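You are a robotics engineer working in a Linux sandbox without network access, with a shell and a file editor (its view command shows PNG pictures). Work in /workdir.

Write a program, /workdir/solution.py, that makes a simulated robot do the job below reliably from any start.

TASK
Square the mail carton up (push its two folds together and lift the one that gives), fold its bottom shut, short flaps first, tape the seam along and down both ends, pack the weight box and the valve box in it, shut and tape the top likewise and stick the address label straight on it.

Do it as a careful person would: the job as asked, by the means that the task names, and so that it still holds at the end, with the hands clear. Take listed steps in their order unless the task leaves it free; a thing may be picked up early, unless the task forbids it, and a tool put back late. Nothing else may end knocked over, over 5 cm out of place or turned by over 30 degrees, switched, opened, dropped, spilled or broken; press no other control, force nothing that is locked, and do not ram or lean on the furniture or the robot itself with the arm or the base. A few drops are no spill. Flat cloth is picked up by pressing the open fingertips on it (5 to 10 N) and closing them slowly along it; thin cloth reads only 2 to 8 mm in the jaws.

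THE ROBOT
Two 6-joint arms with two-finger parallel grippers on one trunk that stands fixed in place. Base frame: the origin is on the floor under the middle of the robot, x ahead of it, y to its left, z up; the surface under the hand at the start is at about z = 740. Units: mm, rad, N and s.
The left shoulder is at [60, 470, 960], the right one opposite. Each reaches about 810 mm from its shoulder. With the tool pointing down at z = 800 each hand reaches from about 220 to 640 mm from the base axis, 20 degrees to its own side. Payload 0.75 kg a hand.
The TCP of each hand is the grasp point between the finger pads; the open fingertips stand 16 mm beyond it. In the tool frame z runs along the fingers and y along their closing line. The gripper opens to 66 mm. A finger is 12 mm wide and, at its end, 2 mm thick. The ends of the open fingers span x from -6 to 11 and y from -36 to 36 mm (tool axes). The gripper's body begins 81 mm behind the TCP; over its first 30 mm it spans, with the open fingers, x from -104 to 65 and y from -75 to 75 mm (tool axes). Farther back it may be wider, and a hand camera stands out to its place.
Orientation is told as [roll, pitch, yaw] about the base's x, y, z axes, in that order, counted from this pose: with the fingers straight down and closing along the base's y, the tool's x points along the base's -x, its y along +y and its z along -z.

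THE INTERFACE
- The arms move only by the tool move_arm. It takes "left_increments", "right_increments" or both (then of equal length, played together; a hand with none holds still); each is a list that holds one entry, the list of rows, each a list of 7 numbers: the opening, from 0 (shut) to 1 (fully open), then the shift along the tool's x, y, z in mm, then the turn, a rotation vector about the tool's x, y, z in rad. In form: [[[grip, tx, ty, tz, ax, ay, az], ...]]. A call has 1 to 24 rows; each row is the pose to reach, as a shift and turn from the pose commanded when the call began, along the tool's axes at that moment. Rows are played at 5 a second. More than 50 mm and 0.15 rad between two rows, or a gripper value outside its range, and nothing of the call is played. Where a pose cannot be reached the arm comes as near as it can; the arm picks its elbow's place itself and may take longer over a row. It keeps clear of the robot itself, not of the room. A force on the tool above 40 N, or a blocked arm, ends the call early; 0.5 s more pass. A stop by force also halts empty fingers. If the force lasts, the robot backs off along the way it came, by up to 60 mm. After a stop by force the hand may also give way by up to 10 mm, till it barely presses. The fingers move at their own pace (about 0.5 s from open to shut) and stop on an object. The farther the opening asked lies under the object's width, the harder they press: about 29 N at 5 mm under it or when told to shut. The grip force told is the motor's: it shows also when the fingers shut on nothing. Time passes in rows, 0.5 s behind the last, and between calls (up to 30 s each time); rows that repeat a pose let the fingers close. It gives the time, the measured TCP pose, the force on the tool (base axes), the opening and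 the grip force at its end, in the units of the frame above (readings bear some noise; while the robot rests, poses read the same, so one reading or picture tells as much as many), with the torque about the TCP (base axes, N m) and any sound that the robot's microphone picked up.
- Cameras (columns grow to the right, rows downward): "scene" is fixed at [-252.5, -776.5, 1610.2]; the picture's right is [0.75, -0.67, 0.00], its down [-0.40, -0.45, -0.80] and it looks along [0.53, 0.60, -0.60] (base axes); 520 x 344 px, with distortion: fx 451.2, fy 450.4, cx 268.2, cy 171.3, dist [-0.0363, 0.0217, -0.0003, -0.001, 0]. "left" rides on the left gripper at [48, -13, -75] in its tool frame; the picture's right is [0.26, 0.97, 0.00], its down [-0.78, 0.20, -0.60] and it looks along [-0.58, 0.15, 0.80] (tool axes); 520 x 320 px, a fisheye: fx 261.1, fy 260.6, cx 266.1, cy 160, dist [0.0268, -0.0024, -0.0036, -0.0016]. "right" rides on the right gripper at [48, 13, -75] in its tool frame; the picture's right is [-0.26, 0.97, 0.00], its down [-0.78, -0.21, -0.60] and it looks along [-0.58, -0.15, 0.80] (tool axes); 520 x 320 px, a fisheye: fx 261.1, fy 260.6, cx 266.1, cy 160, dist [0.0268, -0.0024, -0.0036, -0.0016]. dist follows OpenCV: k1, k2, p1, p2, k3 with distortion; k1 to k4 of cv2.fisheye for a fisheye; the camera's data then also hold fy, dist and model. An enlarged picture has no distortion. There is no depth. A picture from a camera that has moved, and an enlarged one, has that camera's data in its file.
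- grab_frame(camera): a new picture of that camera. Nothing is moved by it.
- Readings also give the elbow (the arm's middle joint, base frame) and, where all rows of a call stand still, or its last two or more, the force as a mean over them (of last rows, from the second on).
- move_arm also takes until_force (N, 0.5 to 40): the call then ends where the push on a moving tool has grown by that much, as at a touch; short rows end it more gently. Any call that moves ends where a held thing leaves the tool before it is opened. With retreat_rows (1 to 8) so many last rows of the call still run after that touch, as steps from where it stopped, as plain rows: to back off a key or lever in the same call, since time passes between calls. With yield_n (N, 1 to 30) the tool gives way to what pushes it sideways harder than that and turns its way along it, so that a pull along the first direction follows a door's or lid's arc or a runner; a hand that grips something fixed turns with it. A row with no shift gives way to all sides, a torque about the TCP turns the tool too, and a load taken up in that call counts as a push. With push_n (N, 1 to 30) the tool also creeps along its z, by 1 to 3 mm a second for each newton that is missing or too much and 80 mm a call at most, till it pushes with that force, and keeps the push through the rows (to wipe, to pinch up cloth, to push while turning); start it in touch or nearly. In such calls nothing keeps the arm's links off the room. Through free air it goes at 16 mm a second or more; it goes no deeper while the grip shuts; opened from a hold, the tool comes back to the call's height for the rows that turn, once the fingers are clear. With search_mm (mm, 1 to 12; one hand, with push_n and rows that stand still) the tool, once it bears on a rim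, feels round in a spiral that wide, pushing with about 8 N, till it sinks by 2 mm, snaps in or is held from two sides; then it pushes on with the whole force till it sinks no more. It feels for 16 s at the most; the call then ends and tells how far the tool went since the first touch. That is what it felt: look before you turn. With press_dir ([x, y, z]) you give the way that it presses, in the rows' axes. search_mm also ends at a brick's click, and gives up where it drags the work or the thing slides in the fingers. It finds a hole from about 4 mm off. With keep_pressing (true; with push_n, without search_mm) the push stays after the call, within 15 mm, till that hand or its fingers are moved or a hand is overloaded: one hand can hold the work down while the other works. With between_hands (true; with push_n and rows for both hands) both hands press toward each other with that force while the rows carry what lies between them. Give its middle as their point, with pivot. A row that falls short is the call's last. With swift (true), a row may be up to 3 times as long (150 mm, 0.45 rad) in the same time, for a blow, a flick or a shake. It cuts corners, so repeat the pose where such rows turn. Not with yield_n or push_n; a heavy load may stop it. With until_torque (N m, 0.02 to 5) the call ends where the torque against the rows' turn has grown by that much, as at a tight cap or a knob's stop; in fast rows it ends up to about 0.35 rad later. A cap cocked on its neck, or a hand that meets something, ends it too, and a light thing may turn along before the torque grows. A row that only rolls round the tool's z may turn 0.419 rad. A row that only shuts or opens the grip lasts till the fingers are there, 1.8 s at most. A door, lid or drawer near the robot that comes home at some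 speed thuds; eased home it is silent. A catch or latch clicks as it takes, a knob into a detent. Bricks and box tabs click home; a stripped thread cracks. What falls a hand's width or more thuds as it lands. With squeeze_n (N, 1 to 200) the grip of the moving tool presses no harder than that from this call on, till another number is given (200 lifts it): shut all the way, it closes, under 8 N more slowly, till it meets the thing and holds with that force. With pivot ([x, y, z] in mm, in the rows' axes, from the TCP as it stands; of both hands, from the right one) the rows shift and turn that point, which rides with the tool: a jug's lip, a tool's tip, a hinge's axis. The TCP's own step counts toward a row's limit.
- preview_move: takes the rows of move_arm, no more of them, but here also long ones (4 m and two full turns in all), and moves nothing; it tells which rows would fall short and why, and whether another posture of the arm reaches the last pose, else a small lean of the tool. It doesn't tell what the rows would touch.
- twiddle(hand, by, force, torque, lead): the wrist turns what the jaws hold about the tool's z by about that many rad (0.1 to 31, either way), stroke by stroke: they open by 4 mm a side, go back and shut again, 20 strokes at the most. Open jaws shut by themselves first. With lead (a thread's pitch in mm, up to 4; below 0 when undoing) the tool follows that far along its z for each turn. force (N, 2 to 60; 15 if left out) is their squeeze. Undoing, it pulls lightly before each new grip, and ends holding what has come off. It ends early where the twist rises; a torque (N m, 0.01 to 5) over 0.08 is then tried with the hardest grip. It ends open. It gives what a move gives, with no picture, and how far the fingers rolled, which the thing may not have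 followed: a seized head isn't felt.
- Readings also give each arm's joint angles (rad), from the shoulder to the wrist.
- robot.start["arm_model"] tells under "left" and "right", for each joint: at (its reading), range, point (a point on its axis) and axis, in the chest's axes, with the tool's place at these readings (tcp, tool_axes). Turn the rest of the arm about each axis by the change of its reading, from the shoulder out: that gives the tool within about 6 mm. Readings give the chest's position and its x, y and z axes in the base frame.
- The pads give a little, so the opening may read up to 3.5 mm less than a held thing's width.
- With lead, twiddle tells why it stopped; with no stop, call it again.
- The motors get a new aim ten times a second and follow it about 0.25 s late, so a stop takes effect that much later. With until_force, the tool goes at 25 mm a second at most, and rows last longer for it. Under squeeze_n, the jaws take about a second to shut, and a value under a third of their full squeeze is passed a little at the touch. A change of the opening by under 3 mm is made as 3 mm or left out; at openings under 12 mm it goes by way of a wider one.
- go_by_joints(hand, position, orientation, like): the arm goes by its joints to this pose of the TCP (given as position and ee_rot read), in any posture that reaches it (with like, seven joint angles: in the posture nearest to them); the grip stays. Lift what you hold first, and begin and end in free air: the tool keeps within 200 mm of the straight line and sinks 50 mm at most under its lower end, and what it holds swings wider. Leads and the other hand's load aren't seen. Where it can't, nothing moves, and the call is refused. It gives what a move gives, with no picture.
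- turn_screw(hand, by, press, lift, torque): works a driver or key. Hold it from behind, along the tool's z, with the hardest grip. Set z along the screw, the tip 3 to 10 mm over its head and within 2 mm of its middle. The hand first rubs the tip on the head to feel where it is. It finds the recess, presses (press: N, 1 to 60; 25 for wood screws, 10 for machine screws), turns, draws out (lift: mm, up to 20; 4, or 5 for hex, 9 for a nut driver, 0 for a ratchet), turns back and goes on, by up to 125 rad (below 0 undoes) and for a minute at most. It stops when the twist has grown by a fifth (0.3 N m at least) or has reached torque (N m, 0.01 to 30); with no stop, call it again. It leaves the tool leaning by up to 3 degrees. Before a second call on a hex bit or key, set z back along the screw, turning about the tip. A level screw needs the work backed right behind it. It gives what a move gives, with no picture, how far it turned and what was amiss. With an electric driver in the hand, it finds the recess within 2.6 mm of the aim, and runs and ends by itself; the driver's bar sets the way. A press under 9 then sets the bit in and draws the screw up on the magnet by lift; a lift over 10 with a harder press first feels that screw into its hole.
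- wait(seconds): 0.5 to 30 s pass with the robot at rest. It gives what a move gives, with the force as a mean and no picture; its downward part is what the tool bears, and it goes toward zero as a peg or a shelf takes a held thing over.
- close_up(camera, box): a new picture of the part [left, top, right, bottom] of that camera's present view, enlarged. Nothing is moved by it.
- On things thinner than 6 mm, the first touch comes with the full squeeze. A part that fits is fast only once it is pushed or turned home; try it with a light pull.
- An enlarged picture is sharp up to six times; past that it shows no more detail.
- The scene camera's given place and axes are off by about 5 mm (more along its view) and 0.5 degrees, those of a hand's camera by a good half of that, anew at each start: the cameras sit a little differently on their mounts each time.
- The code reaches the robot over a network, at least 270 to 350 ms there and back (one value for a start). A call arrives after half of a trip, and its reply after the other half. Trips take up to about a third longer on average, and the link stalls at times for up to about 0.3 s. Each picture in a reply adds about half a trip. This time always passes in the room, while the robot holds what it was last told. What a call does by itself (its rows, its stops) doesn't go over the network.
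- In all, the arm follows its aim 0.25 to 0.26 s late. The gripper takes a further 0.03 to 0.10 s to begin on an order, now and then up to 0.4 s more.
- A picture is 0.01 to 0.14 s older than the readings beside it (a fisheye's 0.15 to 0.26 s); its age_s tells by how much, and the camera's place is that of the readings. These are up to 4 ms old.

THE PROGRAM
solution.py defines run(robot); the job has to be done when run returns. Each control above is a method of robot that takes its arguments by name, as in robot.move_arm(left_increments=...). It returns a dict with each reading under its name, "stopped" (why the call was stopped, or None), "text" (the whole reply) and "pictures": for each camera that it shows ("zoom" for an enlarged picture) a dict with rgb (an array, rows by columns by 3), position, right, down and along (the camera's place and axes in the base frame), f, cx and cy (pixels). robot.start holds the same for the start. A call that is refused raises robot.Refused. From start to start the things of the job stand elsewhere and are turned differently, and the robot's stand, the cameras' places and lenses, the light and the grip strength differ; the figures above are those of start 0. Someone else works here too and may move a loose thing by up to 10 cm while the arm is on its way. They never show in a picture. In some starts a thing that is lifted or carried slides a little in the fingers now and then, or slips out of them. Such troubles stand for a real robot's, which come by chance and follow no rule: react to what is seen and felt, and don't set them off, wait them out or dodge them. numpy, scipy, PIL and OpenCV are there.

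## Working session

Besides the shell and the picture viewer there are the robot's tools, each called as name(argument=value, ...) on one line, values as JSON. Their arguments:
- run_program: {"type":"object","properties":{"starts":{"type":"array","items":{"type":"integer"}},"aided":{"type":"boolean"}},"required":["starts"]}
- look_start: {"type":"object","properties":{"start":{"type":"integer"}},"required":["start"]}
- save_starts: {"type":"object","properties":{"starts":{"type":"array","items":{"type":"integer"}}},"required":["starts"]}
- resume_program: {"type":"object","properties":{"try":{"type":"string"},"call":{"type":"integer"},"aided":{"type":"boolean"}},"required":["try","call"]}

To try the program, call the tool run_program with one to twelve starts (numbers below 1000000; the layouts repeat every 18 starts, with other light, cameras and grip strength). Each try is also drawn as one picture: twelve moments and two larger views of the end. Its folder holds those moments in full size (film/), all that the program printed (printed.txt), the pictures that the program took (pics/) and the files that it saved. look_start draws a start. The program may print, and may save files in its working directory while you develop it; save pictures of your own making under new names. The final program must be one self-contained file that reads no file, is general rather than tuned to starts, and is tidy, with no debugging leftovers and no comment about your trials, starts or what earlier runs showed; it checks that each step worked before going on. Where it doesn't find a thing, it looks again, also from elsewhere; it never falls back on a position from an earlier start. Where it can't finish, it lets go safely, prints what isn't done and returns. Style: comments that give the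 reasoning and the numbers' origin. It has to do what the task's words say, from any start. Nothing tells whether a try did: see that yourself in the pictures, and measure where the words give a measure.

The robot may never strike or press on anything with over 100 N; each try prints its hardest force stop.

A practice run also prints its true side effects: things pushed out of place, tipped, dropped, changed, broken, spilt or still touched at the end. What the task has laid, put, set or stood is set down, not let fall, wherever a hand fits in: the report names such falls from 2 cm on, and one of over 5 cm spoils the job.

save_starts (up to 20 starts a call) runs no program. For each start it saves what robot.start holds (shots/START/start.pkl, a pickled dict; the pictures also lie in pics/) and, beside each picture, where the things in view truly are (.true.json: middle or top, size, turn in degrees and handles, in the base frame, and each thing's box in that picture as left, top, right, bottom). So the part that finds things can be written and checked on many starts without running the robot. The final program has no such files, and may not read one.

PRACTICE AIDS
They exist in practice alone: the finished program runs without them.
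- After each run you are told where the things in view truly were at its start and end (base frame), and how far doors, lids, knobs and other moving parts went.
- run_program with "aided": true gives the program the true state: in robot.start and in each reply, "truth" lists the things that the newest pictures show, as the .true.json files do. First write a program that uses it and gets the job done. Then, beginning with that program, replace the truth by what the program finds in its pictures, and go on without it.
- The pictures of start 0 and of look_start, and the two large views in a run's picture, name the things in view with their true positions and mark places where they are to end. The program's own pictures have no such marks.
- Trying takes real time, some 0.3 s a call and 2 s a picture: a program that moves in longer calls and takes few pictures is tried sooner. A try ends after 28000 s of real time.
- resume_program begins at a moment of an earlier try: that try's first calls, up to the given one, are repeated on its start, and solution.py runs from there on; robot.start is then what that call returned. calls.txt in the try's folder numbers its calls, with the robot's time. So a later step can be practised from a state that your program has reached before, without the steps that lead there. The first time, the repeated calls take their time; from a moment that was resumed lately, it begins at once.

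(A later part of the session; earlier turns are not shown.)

```bash
cd /workdir; for s in 74 76 78 82 85 103; do echo "== $s"; grep -n "@ TROUBLE" runs/089_start$s/log.txt | cut -c1-200; done; ls runs | tail -15; ls runs/089_start76
```

```text
== 74
321:@ TROUBLE the tape did not take all along ['seal:471', 'check:-1546'] 
== 76
339:@ TROUBLE the tape did not take all along ['seal:471', 'check:-1546'] 
461:@ TROUBLE the tape did not take all along ['seal:471', 'check:-1546'] 
558:@ TROUBLE the tape did not take all along ['seal:471', 'check:-1546'] 
652:@ TROUBLE the tape did not take all along ['seal:471', 'check:-1546'] 
== 78
58:@ TROUBLE the valve box is not to be seen ['clear_boxes:132', 'carry:110', 'take_box:66', 'close_in:49', 'glance:-49', 'check:-1546'] 
473:@ TROUBLE the valve box has moved ['pack:136', 'put_inside:158', 'carry:110', 'take_box:66', 'close_in:46', 'glance:-46'] 
492:@ TROUBLE the valve box has moved ['pack:136', 'put_inside:158', 'carry:110', 'take_box:66', 'close_in:46', 'glance:-46'] 
511:@ TROUBLE the valve box has moved ['pack:136', 'put_inside:158', 'carry:110', 'take_box:66', 'close_in:46', 'glance:-46'] 
529:@ TROUBLE the valve box has moved ['pack:136', 'put_inside:158', 'carry:110', 'take_box:66', 'close_in:46', 'glance:-46'] 
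662:@ TROUBLE an arm fell short ['seal:459', 'fold:329', 'approach:-210', 'travel:-219', 'swing:-1264', 'arrive:-1243', 'check:-1546'] 
676:@ TROUBLE an arm fell short ['seal:459', 'fold:329', 'approach:-210', 'travel:-219', 'swing:-1264', 'arrive:-1243', 'check:-1546'] 
== 82
108:@ TROUBLE an arm was stopped on its way ['lay_out:261', 'take_gun:377', 'follow:32', 'move:-1278', 'play:-1316', 'go_on:-1310'] 
== 85
332:@ TROUBLE an arm was stopped on its way ['seal:470', 'lay_gun:391', 'follow:32', 'move:-1278', 'play:-1316', 'go_on:-1310'] 
739:@ TROUBLE the tape gun is not to be seen in the hand ['seal:465', 'tape:443', 'aim_gun:429', 'gun_held:424', 'check:-1546'] 
904:@ TROUBLE an arm was stopped on its way ['return_gun:487', 'handle:206', 'take_gun:377', 'follow:32', 'move:-1278', 'play:-1316', 'go_on:-1310'] 
== 103
670:@ TROUBLE the tape did not take all along ['seal:471', 'check:-1546'] 
767:@ TROUBLE the tape did not take all along ['seal:471', 'check:-1546'] 
861:@ TROUBLE the tape did not take all along ['seal:471', 'check:-1546'] 
955:@ TROUBLE the tape did not take all along ['seal:471', 'check:-1546'] 
088_start72
088_start73
088_start85
089_start103
089_start74
089_start75
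089_start76
089_start77
089_start78
089_start79
089_start80
089_start81
089_start82
089_start85
089_start88
calls.txt
film
film.png
log.txt
marks.pkl
pics
printed.txt
solution.py
truth.json
views.pkl
```

```bash
cd /workdir; cat src/7_job.py
```

```text
# ---------------------------------------------------------------------------- the job

# Only along a narrow band does the left arm reach the flaps and the right one the far end wall.
BAND = vec(405, -205, np.radians(27))
STATIONS = [vec(x, y, np.radians(yaw)) for x, y, yaw in product(range(370, 451, 10), range(-235, -140, 7),
                                                                range(16, 35, 3))]
LABEL_PLACES = (-42, 42)      # the middles of the two flaps, across the carton
TRIES = 5         # of each step
SQUEEZE = 14      # N on a box, which is light card


def apart(a, b):
    return np.linalg.norm(a[:2] - b[:2]) + 200 * abs(a[2] - b[2])


def only(path, *legs):
    return {leg: path[leg] for leg in legs}


class Job(Looker):
    def __init__(self, robot):
        super().__init__(robot)
        self.home = None          # the tape gun's own place
        self.laid = None          # where it was last seen or laid down, unless it has slipped since
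        self.packed = []
        self.passes = {BOTTOM_UP: 0, UPRIGHT: 0}      # of the tape gun, over each seam
        self.skew = 0             # how far the left hand is turned on the label

    def follow(self, path, *legs, **options):
        for leg in legs:
            self.move(path[leg], **options)

    def arrived(self, within, what, *names):
        for name in names or SIDE:
            check(np.linalg.norm(self.arms[name].p - self.arms[name].aim.p) < within, what)

    def rest(self, *names):
        for name in names or SIDE:
            self.travel(name, REST[name], 0 if name in self.loads else 1)

    def close_in(self, name, plan, *hands):
        """Takes hands to the 'near' leg of the path plan(x), and gives that path as seen from there."""
        path = plan(self.x[name])
        self.approach(path)
        self.glance(name, *hands)
        self.follow(path, 'near')
        self.settle(*hands)
        path = plan(self.glance(name, *hands))
        self.mark(*hands)
        return path

    def let_go(self, name):
        del self.loads[name]
        self.arms[name].tip = TIP

    def lies_free(self, body, *but):
        """The room round a thing put down as `body`; it may not reach over the table's edge."""
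        points = cloud(body)
        return min(self.clearance(points, self.obstacles(*but)), on_plan(self.table, points).min() + AMPLE)

    # ------------------------------------------------------------------------ the boxes

    def take_box(self, name, hand_name, plan):
        """Takes a box by the first legs of the path plan(x), and gives that path."""
        arm, path = self.arms[hand_name], self.close_in(name, plan, hand_name)
        self.follow(path, 'near', 'grip', step=6)
        self.arrived(9, f'a finger landed on the {name}', hand_name)
        self.move({hand_name: arm.aim._replace(grip=0)}, hold=6, squeeze_n=SQUEEZE)
        self.loads[hand_name] = Load(name, (cloud(self.things.pop(name)) - arm.p) @ arm.R, arm.aim)
        self.follow(path, 'lift', step=6)
        self.holds(name, hand_name)
        return path

    def holds(self, name, hand_name):
        check(-7 < self.arms[hand_name].gap - BOXES[name][1][1] < 6, f'the {name} is not in the hand')

    def set_down(self, name, hand_name, path):
        self.holds(name, hand_name)
        self.follow(path, 'down', step=4)
        self.trail = {}
        self.let_go(hand_name)
        self.move({hand_name: self.arms[hand_name].aim._replace(grip=1)}, hold=2)
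        self.follow(path, 'off')

    def route(self, name, places, cost):
        """The best way for the left hand to take a box to one of the places: plan(x), goal and room."""
        x, obstacles = self.x[name], self.obstacles(name)
        costs = {tuple(p): cost(p) for p in places if self.lies_free(box(name, p), name) > 12}
        goals = [vec(*p) for p in sorted(costs, key=costs.get)[:24]]

        def way(grasp, floor=-np.inf):
            room = self.judge([only(carrying(name, x, x, grasp), 'above', 'grip')], obstacles, floor)
            aim = box_aim(name, x, grasp._replace(lean=0), TABLE, 0)
            load = (cloud(box(name, x)) - aim.p) @ aim.R
            # A box that is held off its middle hangs down, so it can only be drawn along the table.
            ways = product(goals, (0, -40, 50, 100, 150), (10, 55, 100) if abs(grasp.shift) < 20 else (10,))
            return best(ways, lambda w, low: self.judge([carrying(name, x, w[0], grasp, *w[1:])], obstacles, low, load),
                        lambda w: costs[tuple(w[0])] + abs(w[1]) / 60 + w[2] / 12, floor, min(room, 12))

        grasps = [Grasp(*g) for g in product((0, 15, -15, 30, -30, 45, -45), (0.15, 0.4, -0.15, -0.4), (0, np.pi),
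                                             (0, 0.25, -0.25, 0.45, -0.45))]
        grasp, room = best(grasps, lambda grasp, floor: way(grasp, floor)[1],
                           lambda g: 0.1 * abs(g.shift) + 5 * abs(g.pitch - 0.15) + 16 * abs(g.lean), ample=12)
        goal, back, up = way(grasp)[0]
        return partial(carrying, name, goal=goal, grasp=grasp, back=back, up=up), goal, room

    def carry(self, name, plan, goal, room):
        check(room > -9, f'there is no way to take the {name}')
        path = self.take_box(name, 'left', plan)
        self.follow(path, 'carry', step=14, twist=0.08)
        self.set_down(name, 'left', path)
        self.place(name, goal)

    def clear_boxes(self):
        """The boxes lie where the left hand has to work, so they are put beyond the feeder."""
        left = max(self.x['label'][1] + 110, 200)
        places = [vec(x, left + y, yaw) for x, y, yaw in product((270, 300, 365, 430, 490), range(20, 250, 45),
                                                                 (0, np.pi / 2))]

        def cost(name, p):
            """The first box goes farthest, which leaves the way open for the second."""
            body = box(name, p)
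            tight = max(AMPLE - self.lies_free(body, name), 55 - distance(cloud(body), self.obstacles(name)), 0)
            return (abs(p[0] - 340) + p[1] * (3 - 2 * len(waiting))) / 40 + tight / 3

        for name in BOXES if self.tries else ():
            self.look(name, 'left')
        while waiting := [name for name in BOXES if self.x[name][1] < left]:
            routes = {name: self.route(name, places, partial(cost, name)) for name in waiting}
            name = max(waiting, key=lambda name: min(routes[name][2], 8) - self.x[name][0] / 100)
            self.carry(name, *routes[name])

    def pack(self, name):
        if not (self.tries and self.lies_inside(name)):
            self.put_inside(name)
            check(self.lies_inside(name), f'the {name} is not in the carton')
        self.things.pop(name, None)
        self.packed.append(name)

    def put_inside(self, name):
        """The left hand cannot reach down into the carton, so it hands each box on by way of the table."""
        carton = Place(self.x['carton'], UPRIGHT)
        base = TABLE + CARD + sum(BOXES[other][1][2] for other in self.packed)

        def plan(x):
            return packing(name, x, carton, base)

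        def room(x, floor=-np.inf):
            # With its elbow bent by less than 0.7, the arm may be too weak to lift the weight box.
            q = self.right.joints(plan(x)['grip']['right'][0])
            value = -99 if q is None else 60 * (q[2] - CRANK - 0.75)
            return min(value, self.judge([only(plan(x), 'above', 'grip', 'lift')], self.obstacles(name), floor))

        self.rest('right')
        if room(self.look(name, 'left')) < 8:
            places = [vec(x, y, yaw) for x, y, yaw in product(range(270, 400, 15), range(0, 100, 15), (0, 0.5, 1))]
            self.carry(name, *self.route(name, places, lambda p: -min(room(p, 0), self.lies_free(box(name, p), name))))
        self.rest('left')
        carton = Place(self.look('carton', 'right', stay=('left',)), UPRIGHT)
        path = self.take_box(name, 'right', plan)
        self.follow(path, 'carry', step=12)
        self.holds(name, 'right')
        self.settle('right')
        self.glance('carton', *SIDE)
        self.follow(path, 'lower', step=12)
        self.settle('right')
        self.set_down(name, 'right', path)

    # ------------------------------------------------------------------------ moving the carton

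    def work(self, stage, x):
        """The paths that a stage of the job takes with the carton at x."""
        carton = Place(x, UPRIGHT if 'top' in stage else BOTTOM_UP)
        paths = [turning(x, x, (int('top' in stage),) * 2)]
        if 'short' in stage:
            paths += [folding_short(carton)] + [spreading(carton)] * ('top' in stage)
        if 'seal' in stage:
            paths += [taping(carton), folding_long(carton, -30 if 'top' in stage else -3)]
        return paths

    def landing(self, goal, height):
        """The carton's pose once it stands at the goal; if it was turned, its upper flaps are yet unfolded."""
        return np.r_[goal, 0, self.x['carton'][4:] if height == self.height else np.zeros(3)]

    def station(self, stage, plan):
        """Where the stage has the most room, together with the path plan(goal) that leads there."""
        obstacles, height = self.obstacles('carton', 'tape gun'), UPRIGHT if 'top' in stage else BOTTOM_UP

        def room(goal, floor):
            ends, path = np.array([Place(goal, 0).at(0, y, 0) for y in (-LONG, LONG)]), plan(goal)
            value = on_plan(self.table, ends).min() - 10
            if value > floor:
                value = min(value, self.judge(self.work(stage, goal) + [only(path, 'turn', 'off')], obstacles, floor))
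            if value > floor:
                value = min(value, self.clearance(swept(path, standing(self.landing(goal, height), height)), obstacles))
            return value

        return best(STATIONS, room, lambda goal: apart(goal, BAND) / 30)

    def handle(self, plan, goal, height):
        """Moves the carton between both hands along the path plan(x), to stand at the goal."""
        path, end = plan(self.x['carton']), self.landing(goal, height)
        room = self.room_for([path], swept(path, standing(end, height)))
        if room(self.things['tape gun'], -np.inf) < min(6, self.judge([path], None)):
            self.take_gun()
            self.lay_gun(self.gun_place(room))
        path = self.close_in('carton', plan, *SIDE)
        self.follow(path, 'near', 'press', step=5)
        for leg, step in (('lift', 8), ('turn', 16), ('down', 6)):
            span = np.linalg.norm(self.left.point() - self.right.point())
            check(-9 < span - 2 * END < 20, 'the carton is not between the hands')
            self.follow(path, leg, step=step)
        self.trail = {}
        self.height = height
        self.place('carton', end)
        self.follow(path, 'off', step=10)

    def bring(self, stage):
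        """Looks at the carton and, if the stage is short of room there, shifts it to a better place."""
        x = self.look('carton', *SIDE)
        room = self.judge(self.work(stage, x), self.obstacles('carton', 'tape gun'))
        if room < 10:
            turned = (int(self.height == UPRIGHT),) * 2
            goal, better = self.station(stage, lambda goal: turning(x, goal, turned))
            if better > room + 4:
                self.handle(lambda x: turning(x, goal, turned), goal, self.height)
                x = self.look('carton', *SIDE)
        return Place(x, self.height)

    def squaring_room(self, x, shift, lean, obstacles, floor):
        """The room to square the carton up at x and to take it between the hands afterwards."""
        after = vec(*Place(x, 0).at(0, -shift, 0)[:2], x[2], np.pi / 2)
        paths = [squaring(x, shift, lean), only(standing_up(after, after), 'above', 'near', 'lift')]
        room = min(self.clearance(cloud(solid(lying(pose), x[2])), obstacles) for pose in (x, after))
        return min(room, self.judge(paths, obstacles, floor)) if room > floor else room

    def lay_out(self):
        """Drags the flat carton, if need be, to where both hands have room at its folds."""
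        x = self.look('carton', *SIDE) if self.tries else self.x['carton']
        if x[3] > 0.7:            # too far open to be pressed flat
            return
        fixed, bulk = self.obstacles('carton', 'tape gun'), self.things['tape gun']

        def room(option, floor, obstacles=fixed):
            goal, shift, lean, near = option
            ends = np.array([Place(goal, 0).at(0, y, 0) for y in (140, -310)])
            value = min(on_plan(self.table, ends).min() - 30, self.squaring_room(goal, shift, lean, obstacles, floor))
            if goal is not x and value > floor:
                passing = self.clearance(cloud(solid(flat((x + goal) / 2), (x + goal)[2] / 2)), obstacles)
                value = min(value, passing + 6, self.judge([dragging(x, goal, near)], obstacles, floor - 10) + 10)
            if obstacles is fixed and value > max(floor, 10):     # the gun can be set aside, at a price
                value = min(value, max(10, room(option, 10, bulk)))
            return value

        goals = [vec(*p, x[3]) for p in product(range(350, 460, 25), range(-200, 0, 22), np.arange(-1, 4) * 0.12)]
        options = [*product([x], (20, 60, 100), (0.3, 0.4), [0]), *product(goals, (20, 60), (0.3, 0.4), (0, 70, 105))]
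        option, free = best(options, room, lambda o: (o[0] is not x) * 5 + o[3] / 100 + 20 * o[2] + apart(o[0], x) / 60)
        goal, shift, lean, near = option
        if room(option, 0, bulk) < min(8, free - 2):
            self.take_gun()
            self.lay_gun(self.gun_place(lambda bulk, floor: room(option, floor, bulk)))
        if goal is not x:
            path = self.close_in('carton', lambda x: dragging(x, goal, near), *SIDE)
            self.trail = {}
            self.follow(path, 'near', 'press', 'drag', step=8, twist=0.03)
            self.place('carton', goal)
            self.follow(path, 'off')
            x = self.look('carton', *SIDE)
            check(self.squaring_room(x, shift, lean, self.obstacles('carton'), 0) > 3, 'the carton did not slide along')

    def span_error(self, angle):
        """How much farther apart the fingertips are than the folds of a carton opened by that angle."""
        tips = [self.arms[name].point(FOLD_TIPS[name]) for name in SIDE]
        return np.linalg.norm(tips[0] - tips[1]) - np.hypot(237 + 167 * np.cos(angle), 167 * np.sin(angle))

    def square_up(self):
        if self.tries:
            self.lay_out()
        x, obstacles = self.x['carton'], self.obstacles('carton')
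        if x[3] > 1.48:
            return
        option = best(product(range(0, 121, 20), (0.3, 0.4, 0.5)),
                      lambda o, floor: self.squaring_room(x, *o, obstacles, floor),
                      lambda o: abs(o[0] - 20) / 40 + 20 * o[1])[0]
        self.follow(self.close_in('carton', lambda x: squaring(x, *option), *SIDE), 'near', 'back up', step=4)
        x = self.x['carton']
        # The fold is only 7 mm high. Where the right fingertip passes over it, it tries again lower.
< truncated lines 289-356 >
...d along."""
        x = self.look('tape gun', 'right')
        if self.laid is not None and np.linalg.norm(x[:2] - self.laid[:2]) > 25:
            self.home = self.home + x - self.laid
        self.laid = x
        return x

    def gun_skew(self, x):
        """The least turn of the hand against the gun at x that keeps the wrist off the end of its range."""
        return best((0, 0.08, -0.08, 0.16, -0.16), lambda skew, floor: self.judge([gun_lifting(x, skew)], None, floor),
                    lambda skew: 40 * abs(skew), ample=10)[0]

    def take_gun(self):
        path = self.close_in('tape gun', partial(gun_lifting, skew=self.gun_skew(self.find_gun())), 'right')
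        self.follow(path, 'near', 'grip', step=6)
        self.arrived(9, 'a finger landed on the tape gun', 'right')
        self.move({'right': self.right.aim._replace(grip=0)}, hold=6, squeeze_n=SQUEEZE)
        self.holds_gun()
        del self.things['tape gun']
        self.laid = None
        self.loads['right'] = Load('tape gun', cloud(moved(GUN_BULK, *gun_in_hand(GUN_HELD))), self.right.aim)
        self.follow(path, 'lift', step=8, twist=0.06)
        self.move({'right': self.right.aim}, hold=4, squeeze_n=200)
        self.holds_gun()
        self.trail = {}

    def holds_gun(self):
        check(17 < self.right.gap < 30, 'the tape gun is not in the hand')

    def lay_gun(self, x):
        """Its nose meets the table first, and it pivots back in the jaws as the hand comes upright."""
        x = x + (0, 0, self.gun_skew(x))
        path = gun_lifting(x)
        down, end = {'down': {'right': path['lift']['right'][::-1]}}, path['grip']['right'][0]
        self.approach(down)
        self.follow(down, 'down', step=8, twist=0.06)
        with suppress(Trouble):       # if it has sunk in the jaws, it lies on the table before the hand is down
            self.move({'right': end._replace(p=end.p + 3 * UP, grip=0)}, step=5, squeeze_n=SQUEEZE)
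        self.let_go('right')
        self.place('tape gun', x)
        self.laid = x
        self.move({'right': self.right.aim._replace(grip=end.grip)}, hold=3)
        self.follow(path, 'above', step=15)

    def gun_place(self, room_beside):
        """The place nearest to the gun's own that leaves room; room_beside(shape, floor) tells how much."""
        def room(x, floor):
            bulk = gun(x, GUN_BULK)
            value = self.lies_free(bulk, 'tape gun') - 6
            if value > floor:
                value = min(value, self.judge([gun_lifting(x, self.gun_skew(x))], self.obstacles('tape gun'), floor))
            return min(value, room_beside(bulk, floor)) if value > floor else value

        places = [self.home + (x, y, 0) for x, y in product(range(-100, 61, 20), range(-240, 21, 20))]
        return best(places, room, lambda x: np.linalg.norm(x - self.home) / 25)[0]

    def room_for(self, paths, points):
        """How much room a shape leaves for the paths and for points of the carton."""
        return lambda bulk, floor: min(distance(points, bulk) - 6, self.judge(paths, bulk, floor))

    def gun_held(self):
        """How the gun sits in the jaws, from the red of its handle and hub."""
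        def model(x):
            origin, axes = gun_in_hand(x)
            return [moved(GUN_RED, self.right.point(origin), self.right.R @ axes)]

        views = [self.view(name) for name in SIDE] + [self.close_up(model(GUN_HELD)[0].middle[1], 130)]
        found = fit(views, model, GUN_HELD, vec(0.03, 8, 1, 3))
        check(found.points > 40 and found.wrong < 0.2, 'the tape gun is not to be seen in the hand')
        return found.x

    def aim_gun(self, plan):
        """The path plan(held, tipped) for the gun as it now sits, tipped as far as the arm reaches."""
        held = self.gun_held()
        origin, axes = gun_in_hand(held)
        self.right.tip = origin + axes @ ROLLER
        paths = {tipped: plan(held, tipped) for tipped in (0.9, 0.95, 1.0, 1.05)}
        return paths[best(paths, lambda tipped, floor: self.judge([only(paths[tipped], 'over', 'press')], None, floor),
                          lambda tipped: -20 * tipped, ample=5)[0]]

    def tape(self):
        # Tape takes within 13 mm of the seam. Under its press the roller gives way by some 7 mm
        # towards the robot; further passes go to either side, in case it was off by more.
        x, aside = self.x['carton'], 7 + (0, 6, -7, 11, 0)[self.passes[self.height]]
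        plan = partial(taping, Place((*Place(x, 0).at(aside, 0, 0)[:2], x[2]), self.height))
        self.approach(plan(), 'right')
        self.settle('right')
        path = self.aim_gun(plan)
        self.follow(path, 'near')
        self.settle('right')
        self.follow(path, 'up', 'land', step=5)
        check(self.right.gap < 23.8, 'the roller has caught on the edge')      # the jaws read 22 mm unless pried
        self.follow(path, 'start', step=5)
        self.follow(path, 'pin', step=12)
        self.follow(path, 'along', 'over', 'press', 'down', step=5)
        self.follow(path, 'cut', step=8)
        self.follow(path, 'off')
        self.passes[self.height] += 1

    def seal(self, end):
        """Folds the long flaps, which the left hand then holds shut, and tapes the seam."""
        carton = self.bring(end + ' seal')
        path = folding_long(carton, min(90, np.degrees(self.x['carton'][5:].min())) - 3)
        self.fold(path, 'long')
        self.follow(path, 'apart', 'span', 'off', step=8)
        self.place('carton', np.r_[self.x['carton'][:4], (np.pi / 2,) * 3])
        try:
            self.look('carton', 'right', stay=('left',))
            self.take_gun()
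            self.tape()
        except Trouble:           # the flaps will spring half open behind the hand that leaves them
            self.place('carton', np.r_[self.x['carton'][:5], 0.8, 0.8])
            raise
        later = self.work('top seal', self.x['carton']) if end == 'bottom' else []
        self.lay_gun(self.gun_place(self.room_for(later[:1], cloud(self.things['carton']))))
        check(self.tape_lies(), 'the tape did not take all along')

    def return_gun(self):
        if np.linalg.norm(self.x['tape gun'][:2] - self.home[:2]) > 25:
            bulk, x = gun(self.home, GUN_BULK), self.look('carton', *SIDE)
            laying, others = gun_lifting(self.home, self.gun_skew(self.home)), self.obstacles('carton', 'tape gun')

            def room(goal, floor):
                body = solid(self.model('carton')(np.r_[goal, x[3:]]), goal[2])
                value = min(AMPLE, distance(cloud(bulk), body) - 10)
                for path, obstacles in ((laying, body), (turning(x, goal, (1, 1)), others)):
                    value = min(value, self.judge([path], obstacles, floor)) if value > floor else value
                return value

            if room(x[:3], 0) < 5:
                goal = best(STATIONS, room)[0]
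                self.handle(lambda x: turning(x, goal, (1, 1)), goal, UPRIGHT)
                self.rest('left')
            self.take_gun()
            self.lay_gun(self.home)
        x = self.find_gun()
        check(np.linalg.norm(x[:2] - self.home[:2]) < 40 and abs(x[2] - self.home[2]) < 0.4, 'the gun is out of place')

    # ------------------------------------------------------------------------ the label

    def label_room(self, carton, across, skew, floor):
        return self.judge([labelling(carton, across, skew)], self.obstacles('carton'), floor)

    def take_label(self, carton):
        """Peels the label off with the hand turned so that it also reaches one of the flaps."""
        self.rest('right')
        x = self.look('label', 'left')

        def room(option, floor):
            return min(self.judge([peeling(x, option[1])], self.obstacles('label'), floor),
                       self.label_room(carton, *option, floor))

        self.skew = best(product(LABEL_PLACES, np.arange(-6, 7) * 0.1), room, lambda o: 15 * abs(o[1]))[0][1]
        path = peeling(x, self.skew)
        self.approach(path)
        self.glance('label', 'left')
        self.follow(path, 'near', step=15)
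        self.settle('left')
        self.follow(path, 'grip', step=5)
        self.move({'left': self.left.aim._replace(grip=0)}, hold=4, squeeze_n=200)
        self.loads['left'] = Load('label', cloud(label_held(vec(self.skew, 0, 0, 0.25, 0.25))), self.left.aim)
        self.follow(path, 'lift', step=8)

    def label_in_hand(self):
        """The hand's skew on the label and its shift along and across it, as the right camera sees them."""
        self.outlook('right', self.left.point(), 260)
        self.glance('carton', 'right')
        views = [self.views[0], self.close_up(self.left.point(), 120)]
        found = max((fit(views, lambda x: [moved(label_held(x), self.left.p, self.left.R)],
                         vec(self.skew + turned, 0, 0, 0.25, 0.25), vec(0.3, 8, 8, 0.25, 0.25))
                     for turned in (0, -0.4, 0.4)), key=lambda f: f.points)
        if found.points < 50:
            with suppress(Trouble):       # if it is still on the feeder, the pinch has missed
                self.glance('label')
                self.let_go('left')
            raise Trouble('the label is not to be seen in the hand')
        return found.x[:3]

    def stick_label(self):
        carton = Place(self.look('carton', 'right', stay=('left',)), UPRIGHT)
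        if 'left' not in self.loads:
            self.take_label(carton)
        across = best(LABEL_PLACES, lambda across, floor: self.label_room(carton, across, self.skew, floor))[0]
        self.approach(labelling(carton, across, self.skew), 'left')
        self.settle('left')
        path = labelling(carton, across, *self.label_in_hand())
        self.follow(path, 'above', 'lay', step=5)
        self.approach(path, 'right')
        self.follow(path, 'press', step=10)
        self.follow(path, 'half', step=6)
        self.follow(path, 'open', hold=2)
        self.let_go('left')
        self.follow(path, 'out', 'dab', step=7)
        self.follow(path, 'off')

    def check_label(self):
        x = self.look('carton', *SIDE)
        guesses = [vec(*Place(x, 0).at(across, 0, 0)[:2], x[2] + np.pi / 2) for across in LABEL_PLACES]
        found = find(self.views, partial(label, z=UPRIGHT + FACE + 2), guesses, ANYWHERE)
        check(sure(found) and np.linalg.norm(found.x[:2] - x[:2]) < 65, 'the label is not on the carton')
        check(abs(shortest(found.x[2] - guesses[0][2])) < 0.1, 'the label is askew')

    # ------------------------------------------------------------------------ the whole

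    def begin(self):
        self.survey()
        self.home = self.laid = self.x['tape gun']

    def steps(self):
        return [('find the things', self.begin),
                ('put the boxes aside', self.clear_boxes),
                ('lay the carton out', self.lay_out),
                ('square the carton up', self.square_up),
                ('stand it on end', self.stand_up),
                ('fold the short bottom flaps', partial(self.fold_short, 'bottom')),
                ('shut and tape the bottom', partial(self.seal, 'bottom')),
                ('turn it upright', self.turn_over),
                ('spread the top flaps', self.spread),
                *[('pack the ' + name, partial(self.pack, name)) for name in BOXES],
                ('fold the short top flaps', partial(self.fold_short, 'top')),
                ('shut and tape the top', partial(self.seal, 'top')),
                ('stick the label on', self.stick_label),
                ('put the tape gun back', self.return_gun),
                ('see that the label sits straight', self.check_label),
                ('take the hands away', self.rest)]

    def back_out(self, name):
        """Takes a hand back along its fingers, and up, until it is clear."""
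        arm = self.arms[name]
        aims = [Aim(arm.p + far * unit(up * UP - arm.R[:, 2]), arm.R, arm.grip)
                for far, up in product((10, 50, 110, 190), (0.4, 1.5))]
        obstacles, load = self.obstacles(), self.loads[name].points if name in self.loads else None
        aim, room = best(aims, lambda aim, floor: self.rehearse(name, [aim], obstacles, load, floor)[0],
                         lambda aim: np.linalg.norm(aim.p - arm.p) / 30)
        self.move({name: aim}, step=12)

    def put_back(self, name):
        """Lays what a hand holds where it was taken from."""
        load = self.loads[name]
        if load.name == 'tape gun':
            return self.lay_gun(self.x['tape gun'])
        self.travel(name, load.taken._replace(p=load.taken.p + 60 * UP))
        self.move({name: load.taken}, step=5)
        self.let_go(name)
        self.move({name: load.taken._replace(grip=0.4 if load.name == 'label' else 1)}, hold=2)
        self.back_out(name)

    def notice_slips(self):
        """What the jaws no longer hold lies below the hand."""
        for name, load in list(self.loads.items()):
            arm = self.arms[name]
            if arm.gap < {'label': -1, 'tape gun': 15}.get(load.name, 42):
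                self.place(load.name, np.r_[arm.point(load.points.mean(0))[:2], self.x[load.name][2]])
                self.trail = {}
                self.let_go(name)

    def recover(self, keep):
        """Puts down what is held, except the thing to `keep`, and brings both hands to rest.

        Each part of that is tried even if the one before fails.
        """
        going_on = suppress(Exception)
        self.notice_slips()
        with going_on:
            self.retrace()
        for name in ('right', 'left'):
            if name in self.loads and self.arms[name].grip > 0:
                self.let_go(name)
            with going_on:
                self.back_out(name)
        self.notice_slips()
        for name in [name for name, load in self.loads.items() if load.name != keep]:
            with going_on:
                self.put_back(name)
        self.notice_slips()
        for name in set(self.x) - {*self.packed, *(load.name for load in self.loads.values())}:
            self.place(name, self.x[name])
        with going_on:
            self.rest()

    def attempt(self, step):
        """Whether the step succeeded in one of its tries."""
        for self.tries in range(TRIES):
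            try:
                check(all(load.name == 'label' for load in self.loads.values()), 'a hand is not free')
                step()
                return True
            except Exception as trouble:      # whatever it is, the hands must not be left where they are
                print(f'Trouble: {trouble}.')
                self.recover(keep='label' if self.tries < TRIES - 1 else None)
        return False


def run(robot):
    job = Job(robot)
    steps = job.steps()
    for done, (_, step) in enumerate(steps):
        if not job.attempt(step):
            print('Not done:', ', '.join(name for name, _ in steps[done:]) + '.')
            return
```

```bash
cd /workdir; python3 tools/roll.py 089 2>&1 | cut -c1-220 | grep -E "^(089_start)?(76|103|74)|start76|start103|start74" -A0 | head -40; cat tools/roll.py | head -40
```

```text
74 F H51.7 8/7 7/6rr 6/8 1/5rr -2/3 -4/4rr -4/7rrr -6/5rr -7/3rr -8/2 -7/2 -8/3r -5/4 1/4s 
74 T H52.4 16/13 12/10rr 13/12 8/8rrr 5/7 3/7rr 3/11rrr 2/10rr 2/10rr 0/9 2/10 4/12 4/11rr 12/11s 
74 T H51.4 2/6 3/6rsrsr 1/7r -4/2rr -4/3 -4/4rr -2/8rr -6/9rrr -6/7rr -5/7 -4/6 0/7r 0/7rrsr 4/7s 
--
76 F H54.5 
76 F H53.1 
76 F H53.6 
76 F H54. 
76 T H53.6 
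76 T H55.2 -1/2 0/4rsrsr 0/7r 1/4rr -3/4 -5/4rrr -3/10rr -5/9rr -8/7rr -8/6 0/7r -1/6rr 2/7srs 
"""roll.py RUN : true lateral place of the roller and sounds in each taping call"""
import re,glob,sys
for d in sorted(glob.glob(f'/workdir/runs/{sys.argv[1]}_start*')):
    s=''
    for l in open(d+'/log.txt'):
        m=re.search(r'ROLL\[([^\]]*)\] ax\[([^\]]*)\] est\[([^\]]*)\]',l)
        if l.startswith('@ held'): s+='H'+l.split('[')[1].split()[0]+' '
        if m and 'follow' in l:
            r,a,e=[[int(v) for v in g.split()] for g in m.groups()]
            h=l.split('heard:')[1].split('|')[0].split('ROLL')[0] if 'heard:' in l else ''
            if r[2]<100: s+='%d/%d%s '%(r[0],e[0],''.join(w.strip()[0] for w in h.split(',')) if h else '')
        if l.startswith('@ tape lies'): print(d[-2:],l[12],s); s=''
```

```bash
cd /workdir; cat src/6_look.py
```

```text
# ---------------------------------------------------------------------------- the looking

# Postures to survey the table from. Two of each arm look along its own side. The others are spread
# so that their pictures of the flat carton fix the arm's offsets to about 1.5 mm at the fingertips.
SURVEY = {
    'left': [(-0.08, -0.03, 1.66, -0.6, 1.52, -1.55), (-0.67, 0.19, 1.37, -0.51, 1.26, -2.08),
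             (-0.96, 0.65, 1.15, -0.33, 0.49, -1.96), (-1.3, 0.66, 0.83, 0.32, 1.83, -1.08),
             (-1.46, 0.78, 1.06, 0.94, 1.06, 0.06), (-1.16, -0.15, 2.29, 0.59, 0.54, -0.83),
             (-0.51, 0.43, 1.68, -0.98, 1.27, -0.19), (-0.82, 0.79, 0.95, -0.75, 1.56, 1.01),
             (-0.78, 0.22, 2.02, -1.25, 0.48, 1.38)],
    'right': [(-0.55, -0.79, 2.49, 0.64, 0.98, -2.17), (0.4, 0.35, 1.75, 0.75, 1.72, -1.4),
              (1.18, 0.47, 1.37, -0.57, 1.35, -0.66), (1.39, -0.2, 2.41, -1.25, 0.89, -1.99),
              (0.78, 0.4, 1.54, -0.43, 1.66, 1.2), (-0.11, 0.12, 2.0, 0.2, 1.52, -0.02),
              (-0.52, -0.52, 2.38, 1.01, 1.27, 0.62), (-0.07, -0.1, 1.74, 0.59, 1.6, 1.42),
              (-0.61, 0.22, 1.33, 0.49, 1.95, 0.99)]}
ANYWHERE = vec(50, 50, 0.3)       # spread of a pose that the pictures alone are to settle
SEEN = {'carton': flat, 'weight box': partial(box_seen, 'weight box'), 'valve box': partial(box_seen, 'valve box'),
        'label': label, 'tape gun': gun}


class Looker(Planner):
    """Finds the things and keeps their poses in self.x."""

    def __init__(self, robot):
        super().__init__(robot)
        self.stand = Stand()
        self.first = {name: View(picture, self.arms.get(name, self.stand))
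                      for name, picture in robot.start['pictures'].items()}
        self.x = {}
        self.views = []           # those of the last look
        self.height = None        # of the carton's middle, once it stands
        self.tries = 0            # how often the present step has failed

    def view(self, camera):
        picture = self.take(self.robot.grab_frame(camera=camera))['pictures'][camera]
        return View(picture, self.arms.get(camera, self.stand))

    def close_up(self, point, radius):
        uv = self.first['scene'].pixels(point + radius * np.vstack([EYE, -EYE]))[0]
        size = vec(*self.first['scene'].hue.shape[1::-1])
        box = np.r_[np.clip(uv.min(0) - 12, 0, size - 60), np.clip(uv.max(0) + 12, 60, size)]
        return View(self.robot.close_up(camera='scene', box=[int(v) for v in box])['pictures']['zoom'], self.stand)

    def model(self, name):
        if name != 'carton':
            return SEEN[name]
        return partial(standing, height=self.height) if self.height else lying

    def place(self, name, x):
        self.x[name] = x = vec(*x)
        if name == 'carton':
            self.things[name] = solid(self.model(name)(x), x[2])
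        else:
            self.things[name] = box(name, x) if name in BOXES else feeder(x) if name == 'label' else gun(x, GUN_BULK)

    def survey(self):
        for name in SIDE:
            self.swing(name, [REST[name]], 1)
        views = [self.view('scene')]
        for name, postures in SURVEY.items():
            for q in postures:
                self.swing(name, [vec(*q) + (0.06 * self.tries, 0, 0, 0, 0, 0)], 1)
                views.append(self.view(name))
            self.swing(name, [REST[name]], 1)
        self.calibrate(views + [self.view('scene')])

    def calibrate(self, views):
        """Fits the offsets of arms and cameras together with the things, and maps the table."""
        change = np.linalg.norm(cv2.GaussianBlur(views[0].hue - views[-1].hue, (0, 0), 1.5), axis=2)
        check(cv2.erode(np.uint8(change > 0.15), np.ones((3, 3))).sum() < 600, 'something moved during the survey')
        x = {}

        def together(start, gates):
            def model(v):
                self.left.cal, self.right.cal, self.stand.cal = np.split(v[:36], (15, 30))
                return [SEEN[name](pose) for name, pose in zip(x, v[36:].reshape(-1, 3))]

            poses = np.concatenate(list(x.values()))
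            spread = np.r_[Arm.SPREAD, Arm.SPREAD, Stand.SPREAD, np.tile(ANYWHERE, len(x))]
            found = fit(views, model, np.r_[np.zeros(36), poses], spread, np.r_[start, poses], gates)
            x.update(zip(list(x), found.x[36:].reshape(-1, 3)))
            check(found.points > 1500 and found.wrong < 0.06, 'the pictures of the table disagree')
            return found.x[:36]

        self.left.cal, self.right.cal, self.stand.cal = np.split(np.zeros(36), (15, 30))
        x['carton'] = search(views, flat, np.arange(-0.8, 1, 0.08), around(vec(420, -100), 300))
        offsets = together(np.zeros(36), (40, 30, 24, 16, 10, 6, 4, 3, 3))
        beside = (depth(footprint(flat(x['carton']), PLAN[0, 0], PLAN.shape[:2])) < -15) & (PLAN[..., 0] < 720)
        left = PLAN[..., 1] > x['carton'][1]
        half_turn = np.arange(-1.5, 1.6, 0.1)
        for name in ('weight box', 'valve box', 'label', 'tape gun'):
            start = search(views, SEEN[name], half_turn, beside & (~left if name == 'tape gun' else left))
            found = find(views, SEEN[name], [start], ANYWHERE)
            check(sure(found), f'the {name} is not to be seen')
            x[name] = found.x
        together(offsets, (6, 4, 3, 3))
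        for name, pose in x.items():
            self.place(name, np.r_[pose, 0.035] if name == 'carton' else pose)
        # The table is where two views show it or a known thing lies; behind that stands the easel.
        known = np.any([footprint(body, PLAN[0, 0], PLAN.shape[:2]) for body in self.things.values()], 0)
        seen = np.uint8((votes(views, 'table', TABLE) >= 2) | known)
        seen = filled(cv2.morphologyEx(seen, cv2.MORPH_CLOSE, np.ones((9, 9)), borderValue=0))
        self.table = depth(seen)
        self.tall = -depth(~seen & (PLAN[..., 0] > 560))

    def outlook(self, name, point, away, bearing=None):
        """Brings a hand's camera to look down at a point from `away` mm; each new try, from elsewhere."""
        arm, lens = self.arms[name], self.first[name]
        bearing = np.arctan2(*(point - arm.shoulder)[1::-1]) if bearing is None else bearing
        obstacles = self.obstacles(other=name)

        def aim(option):
            R = rz(bearing + option[0]) @ ry(-option[1]) @ DOWN
            return Aim(point - R @ (lens.origin + away * lens.axes[:, 2]), R, 1)

        wanted = 0.5 * np.sin(2.1 * self.tries)
        option, room = best(product(np.arange(-5, 6) * 0.25, (-0.15, 0, 0.15, 0.3, 0.45, 0.6)),
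                            lambda option, floor: self.rehearse(name, [aim(option)], obstacles, None, floor)[0],
                            lambda option: 4 * abs(option[0] - wanted) + 6 * abs(option[1]))
        if room > 5:
            self.travel(name, aim(option))

    def locate(self, name, hands, guesses=(), wider=0):
        """Fits a thing, about where it was, to new pictures from the hands and the scene camera."""
        x = self.x[name]
        point, radius = bounds(self.model(name)(x))
        self.views = [self.view(hand_name) for hand_name in hands] + [self.close_up(point, radius + 60 + wider)]
        spread = np.r_[ANYWHERE, (0.06, 0.1, 0.4, 0.4) if self.height else (0.4,)][:len(x)]
        return find(self.views, self.model(name), [x, *guesses], spread, wider)

    def look(self, name, *hands, stay=()):
        """Finds a thing anew, from outlooks of some hands and from where others `stay`.

        If it is not there, they look farther afield, and then closely at the likeliest place.
        """
        for wider in (0, 250, 0):
            x = self.x[name]
            point, radius = bounds(self.model(name)(x))
            for hand_name in hands:
                self.outlook(hand_name, point, 200 + max(radius, 0.6 * wider))
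            # Card springs back by more or less than expected, so several angles are tried.
            guesses = {3: [], 4: [np.r_[x[:3], a] for a in (0.035, 0.5, 1, 1.5)],
                       7: [np.r_[x[:5], a, a] for a in (-0.4, 0, 0.9, 1.55)]}[len(x)]
            found = self.locate(name, hands + stay, guesses, wider)
            if sure(found) or wider and found.points > 20 and found.wrong < 0.12:
                self.place(name, found.x)
                if not wider:
                    return self.x[name]
        raise Trouble(f'the {name} is not to be seen')

    def glance(self, name, *hands):
        """A last look from where the hands are, since someone may have moved the thing.

        Such pictures may show little of it, so they count as far as they are sure: against 1.5 mm
        and 1 degree for what was known before.
        """
        x, found = self.x[name], self.locate(name, hands)
        change = found.x - x
        check(found.points > 40 and found.wrong < 0.4, f'the {name} is not to be seen')
        if np.linalg.norm(change[:2]) > 12 or abs(change[2]) > 0.12:
            self.place(name, found.x)
            raise Trouble(f'the {name} has moved')
        self.place(name, x + change / (1 + (found.sigma / np.r_[1.5, 1.5, [0.017] * (len(x) - 2)]) ** 2))
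        return self.x[name]

    def lies_inside(self, name):
        """Whether a box's colour shows in the open carton. Its top covers 0.12 or more of the places tested."""
        carton = Place(self.x['carton'], TABLE + 60)
        self.outlook('right', carton.p, 300)
        view = self.view('right')
        places = np.array([carton.at(x, y, 0) for x, y in product(range(-70, 71, 10), range(-90, 91, 10))])
        return view.sample(view.mask[BOXES[name][0]], places).mean() > 0.04

    def tape_lies(self):
        """Whether the strip is unbroken along the seam and for 50 mm down each end wall."""
        carton = Place(self.x['carton'], self.height)
        for name, side in SIDE.items():
            self.outlook(name, carton.at(0, side * END, FACE), 240, self.x['carton'][2] - side * np.pi / 2)
        carton = Place(self.look('carton', stay=tuple(SIDE)), self.height)
        seam = [carton.at(0, y, FACE) for y in np.arange(8 - END, END - 8)]
        walls = [tape_shade(view, [carton.at(0, side * END, FACE - z) for z in range(8, 53)], carton)
                 for view, side in zip(self.views, SIDE.values())]
        # On a wall, the other strip may leave but 4 mm of a gap to be seen.
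        return (unbroken(np.fmin(*(tape_shade(view, seam, carton) for view in self.views[:2])), 8)
                and all(unbroken(shade, 2) for shade in walls))


def tape_shade(view, line, carton):
    """By how much the log ratio of blue to green on a line differs from that of the card beside it.

    Tape gives -0.16 or less. Where a hand hides the card, there is no number.
    """
    def ratio(*across):
        points = np.vstack([line + x * carton.R[:, 0] for x in across])
        blue, light = (view.sample(view.hue[..., k], points).reshape(len(across), -1) for k in (1, 2))
        return np.where((blue < -0.15) | (light > 0.53), blue, np.nan).mean(0)

    return ratio(-14, -7, 0, 7, 14) - np.fmax(ratio(-44, -39, -34), ratio(34, 39, 44))


def unbroken(shade, gap):
    """Whether a line is mostly in view and has no pale stretch of `gap` mm."""
    seen = shade[np.isfinite(shade)]
    if len(seen) < 0.6 * len(shade):
        return False
    pale = seen > np.minimum(-0.08, 0.6 * median_filter(seen, 15))
    return np.convolve(pale, np.ones(gap)).max() < gap
```

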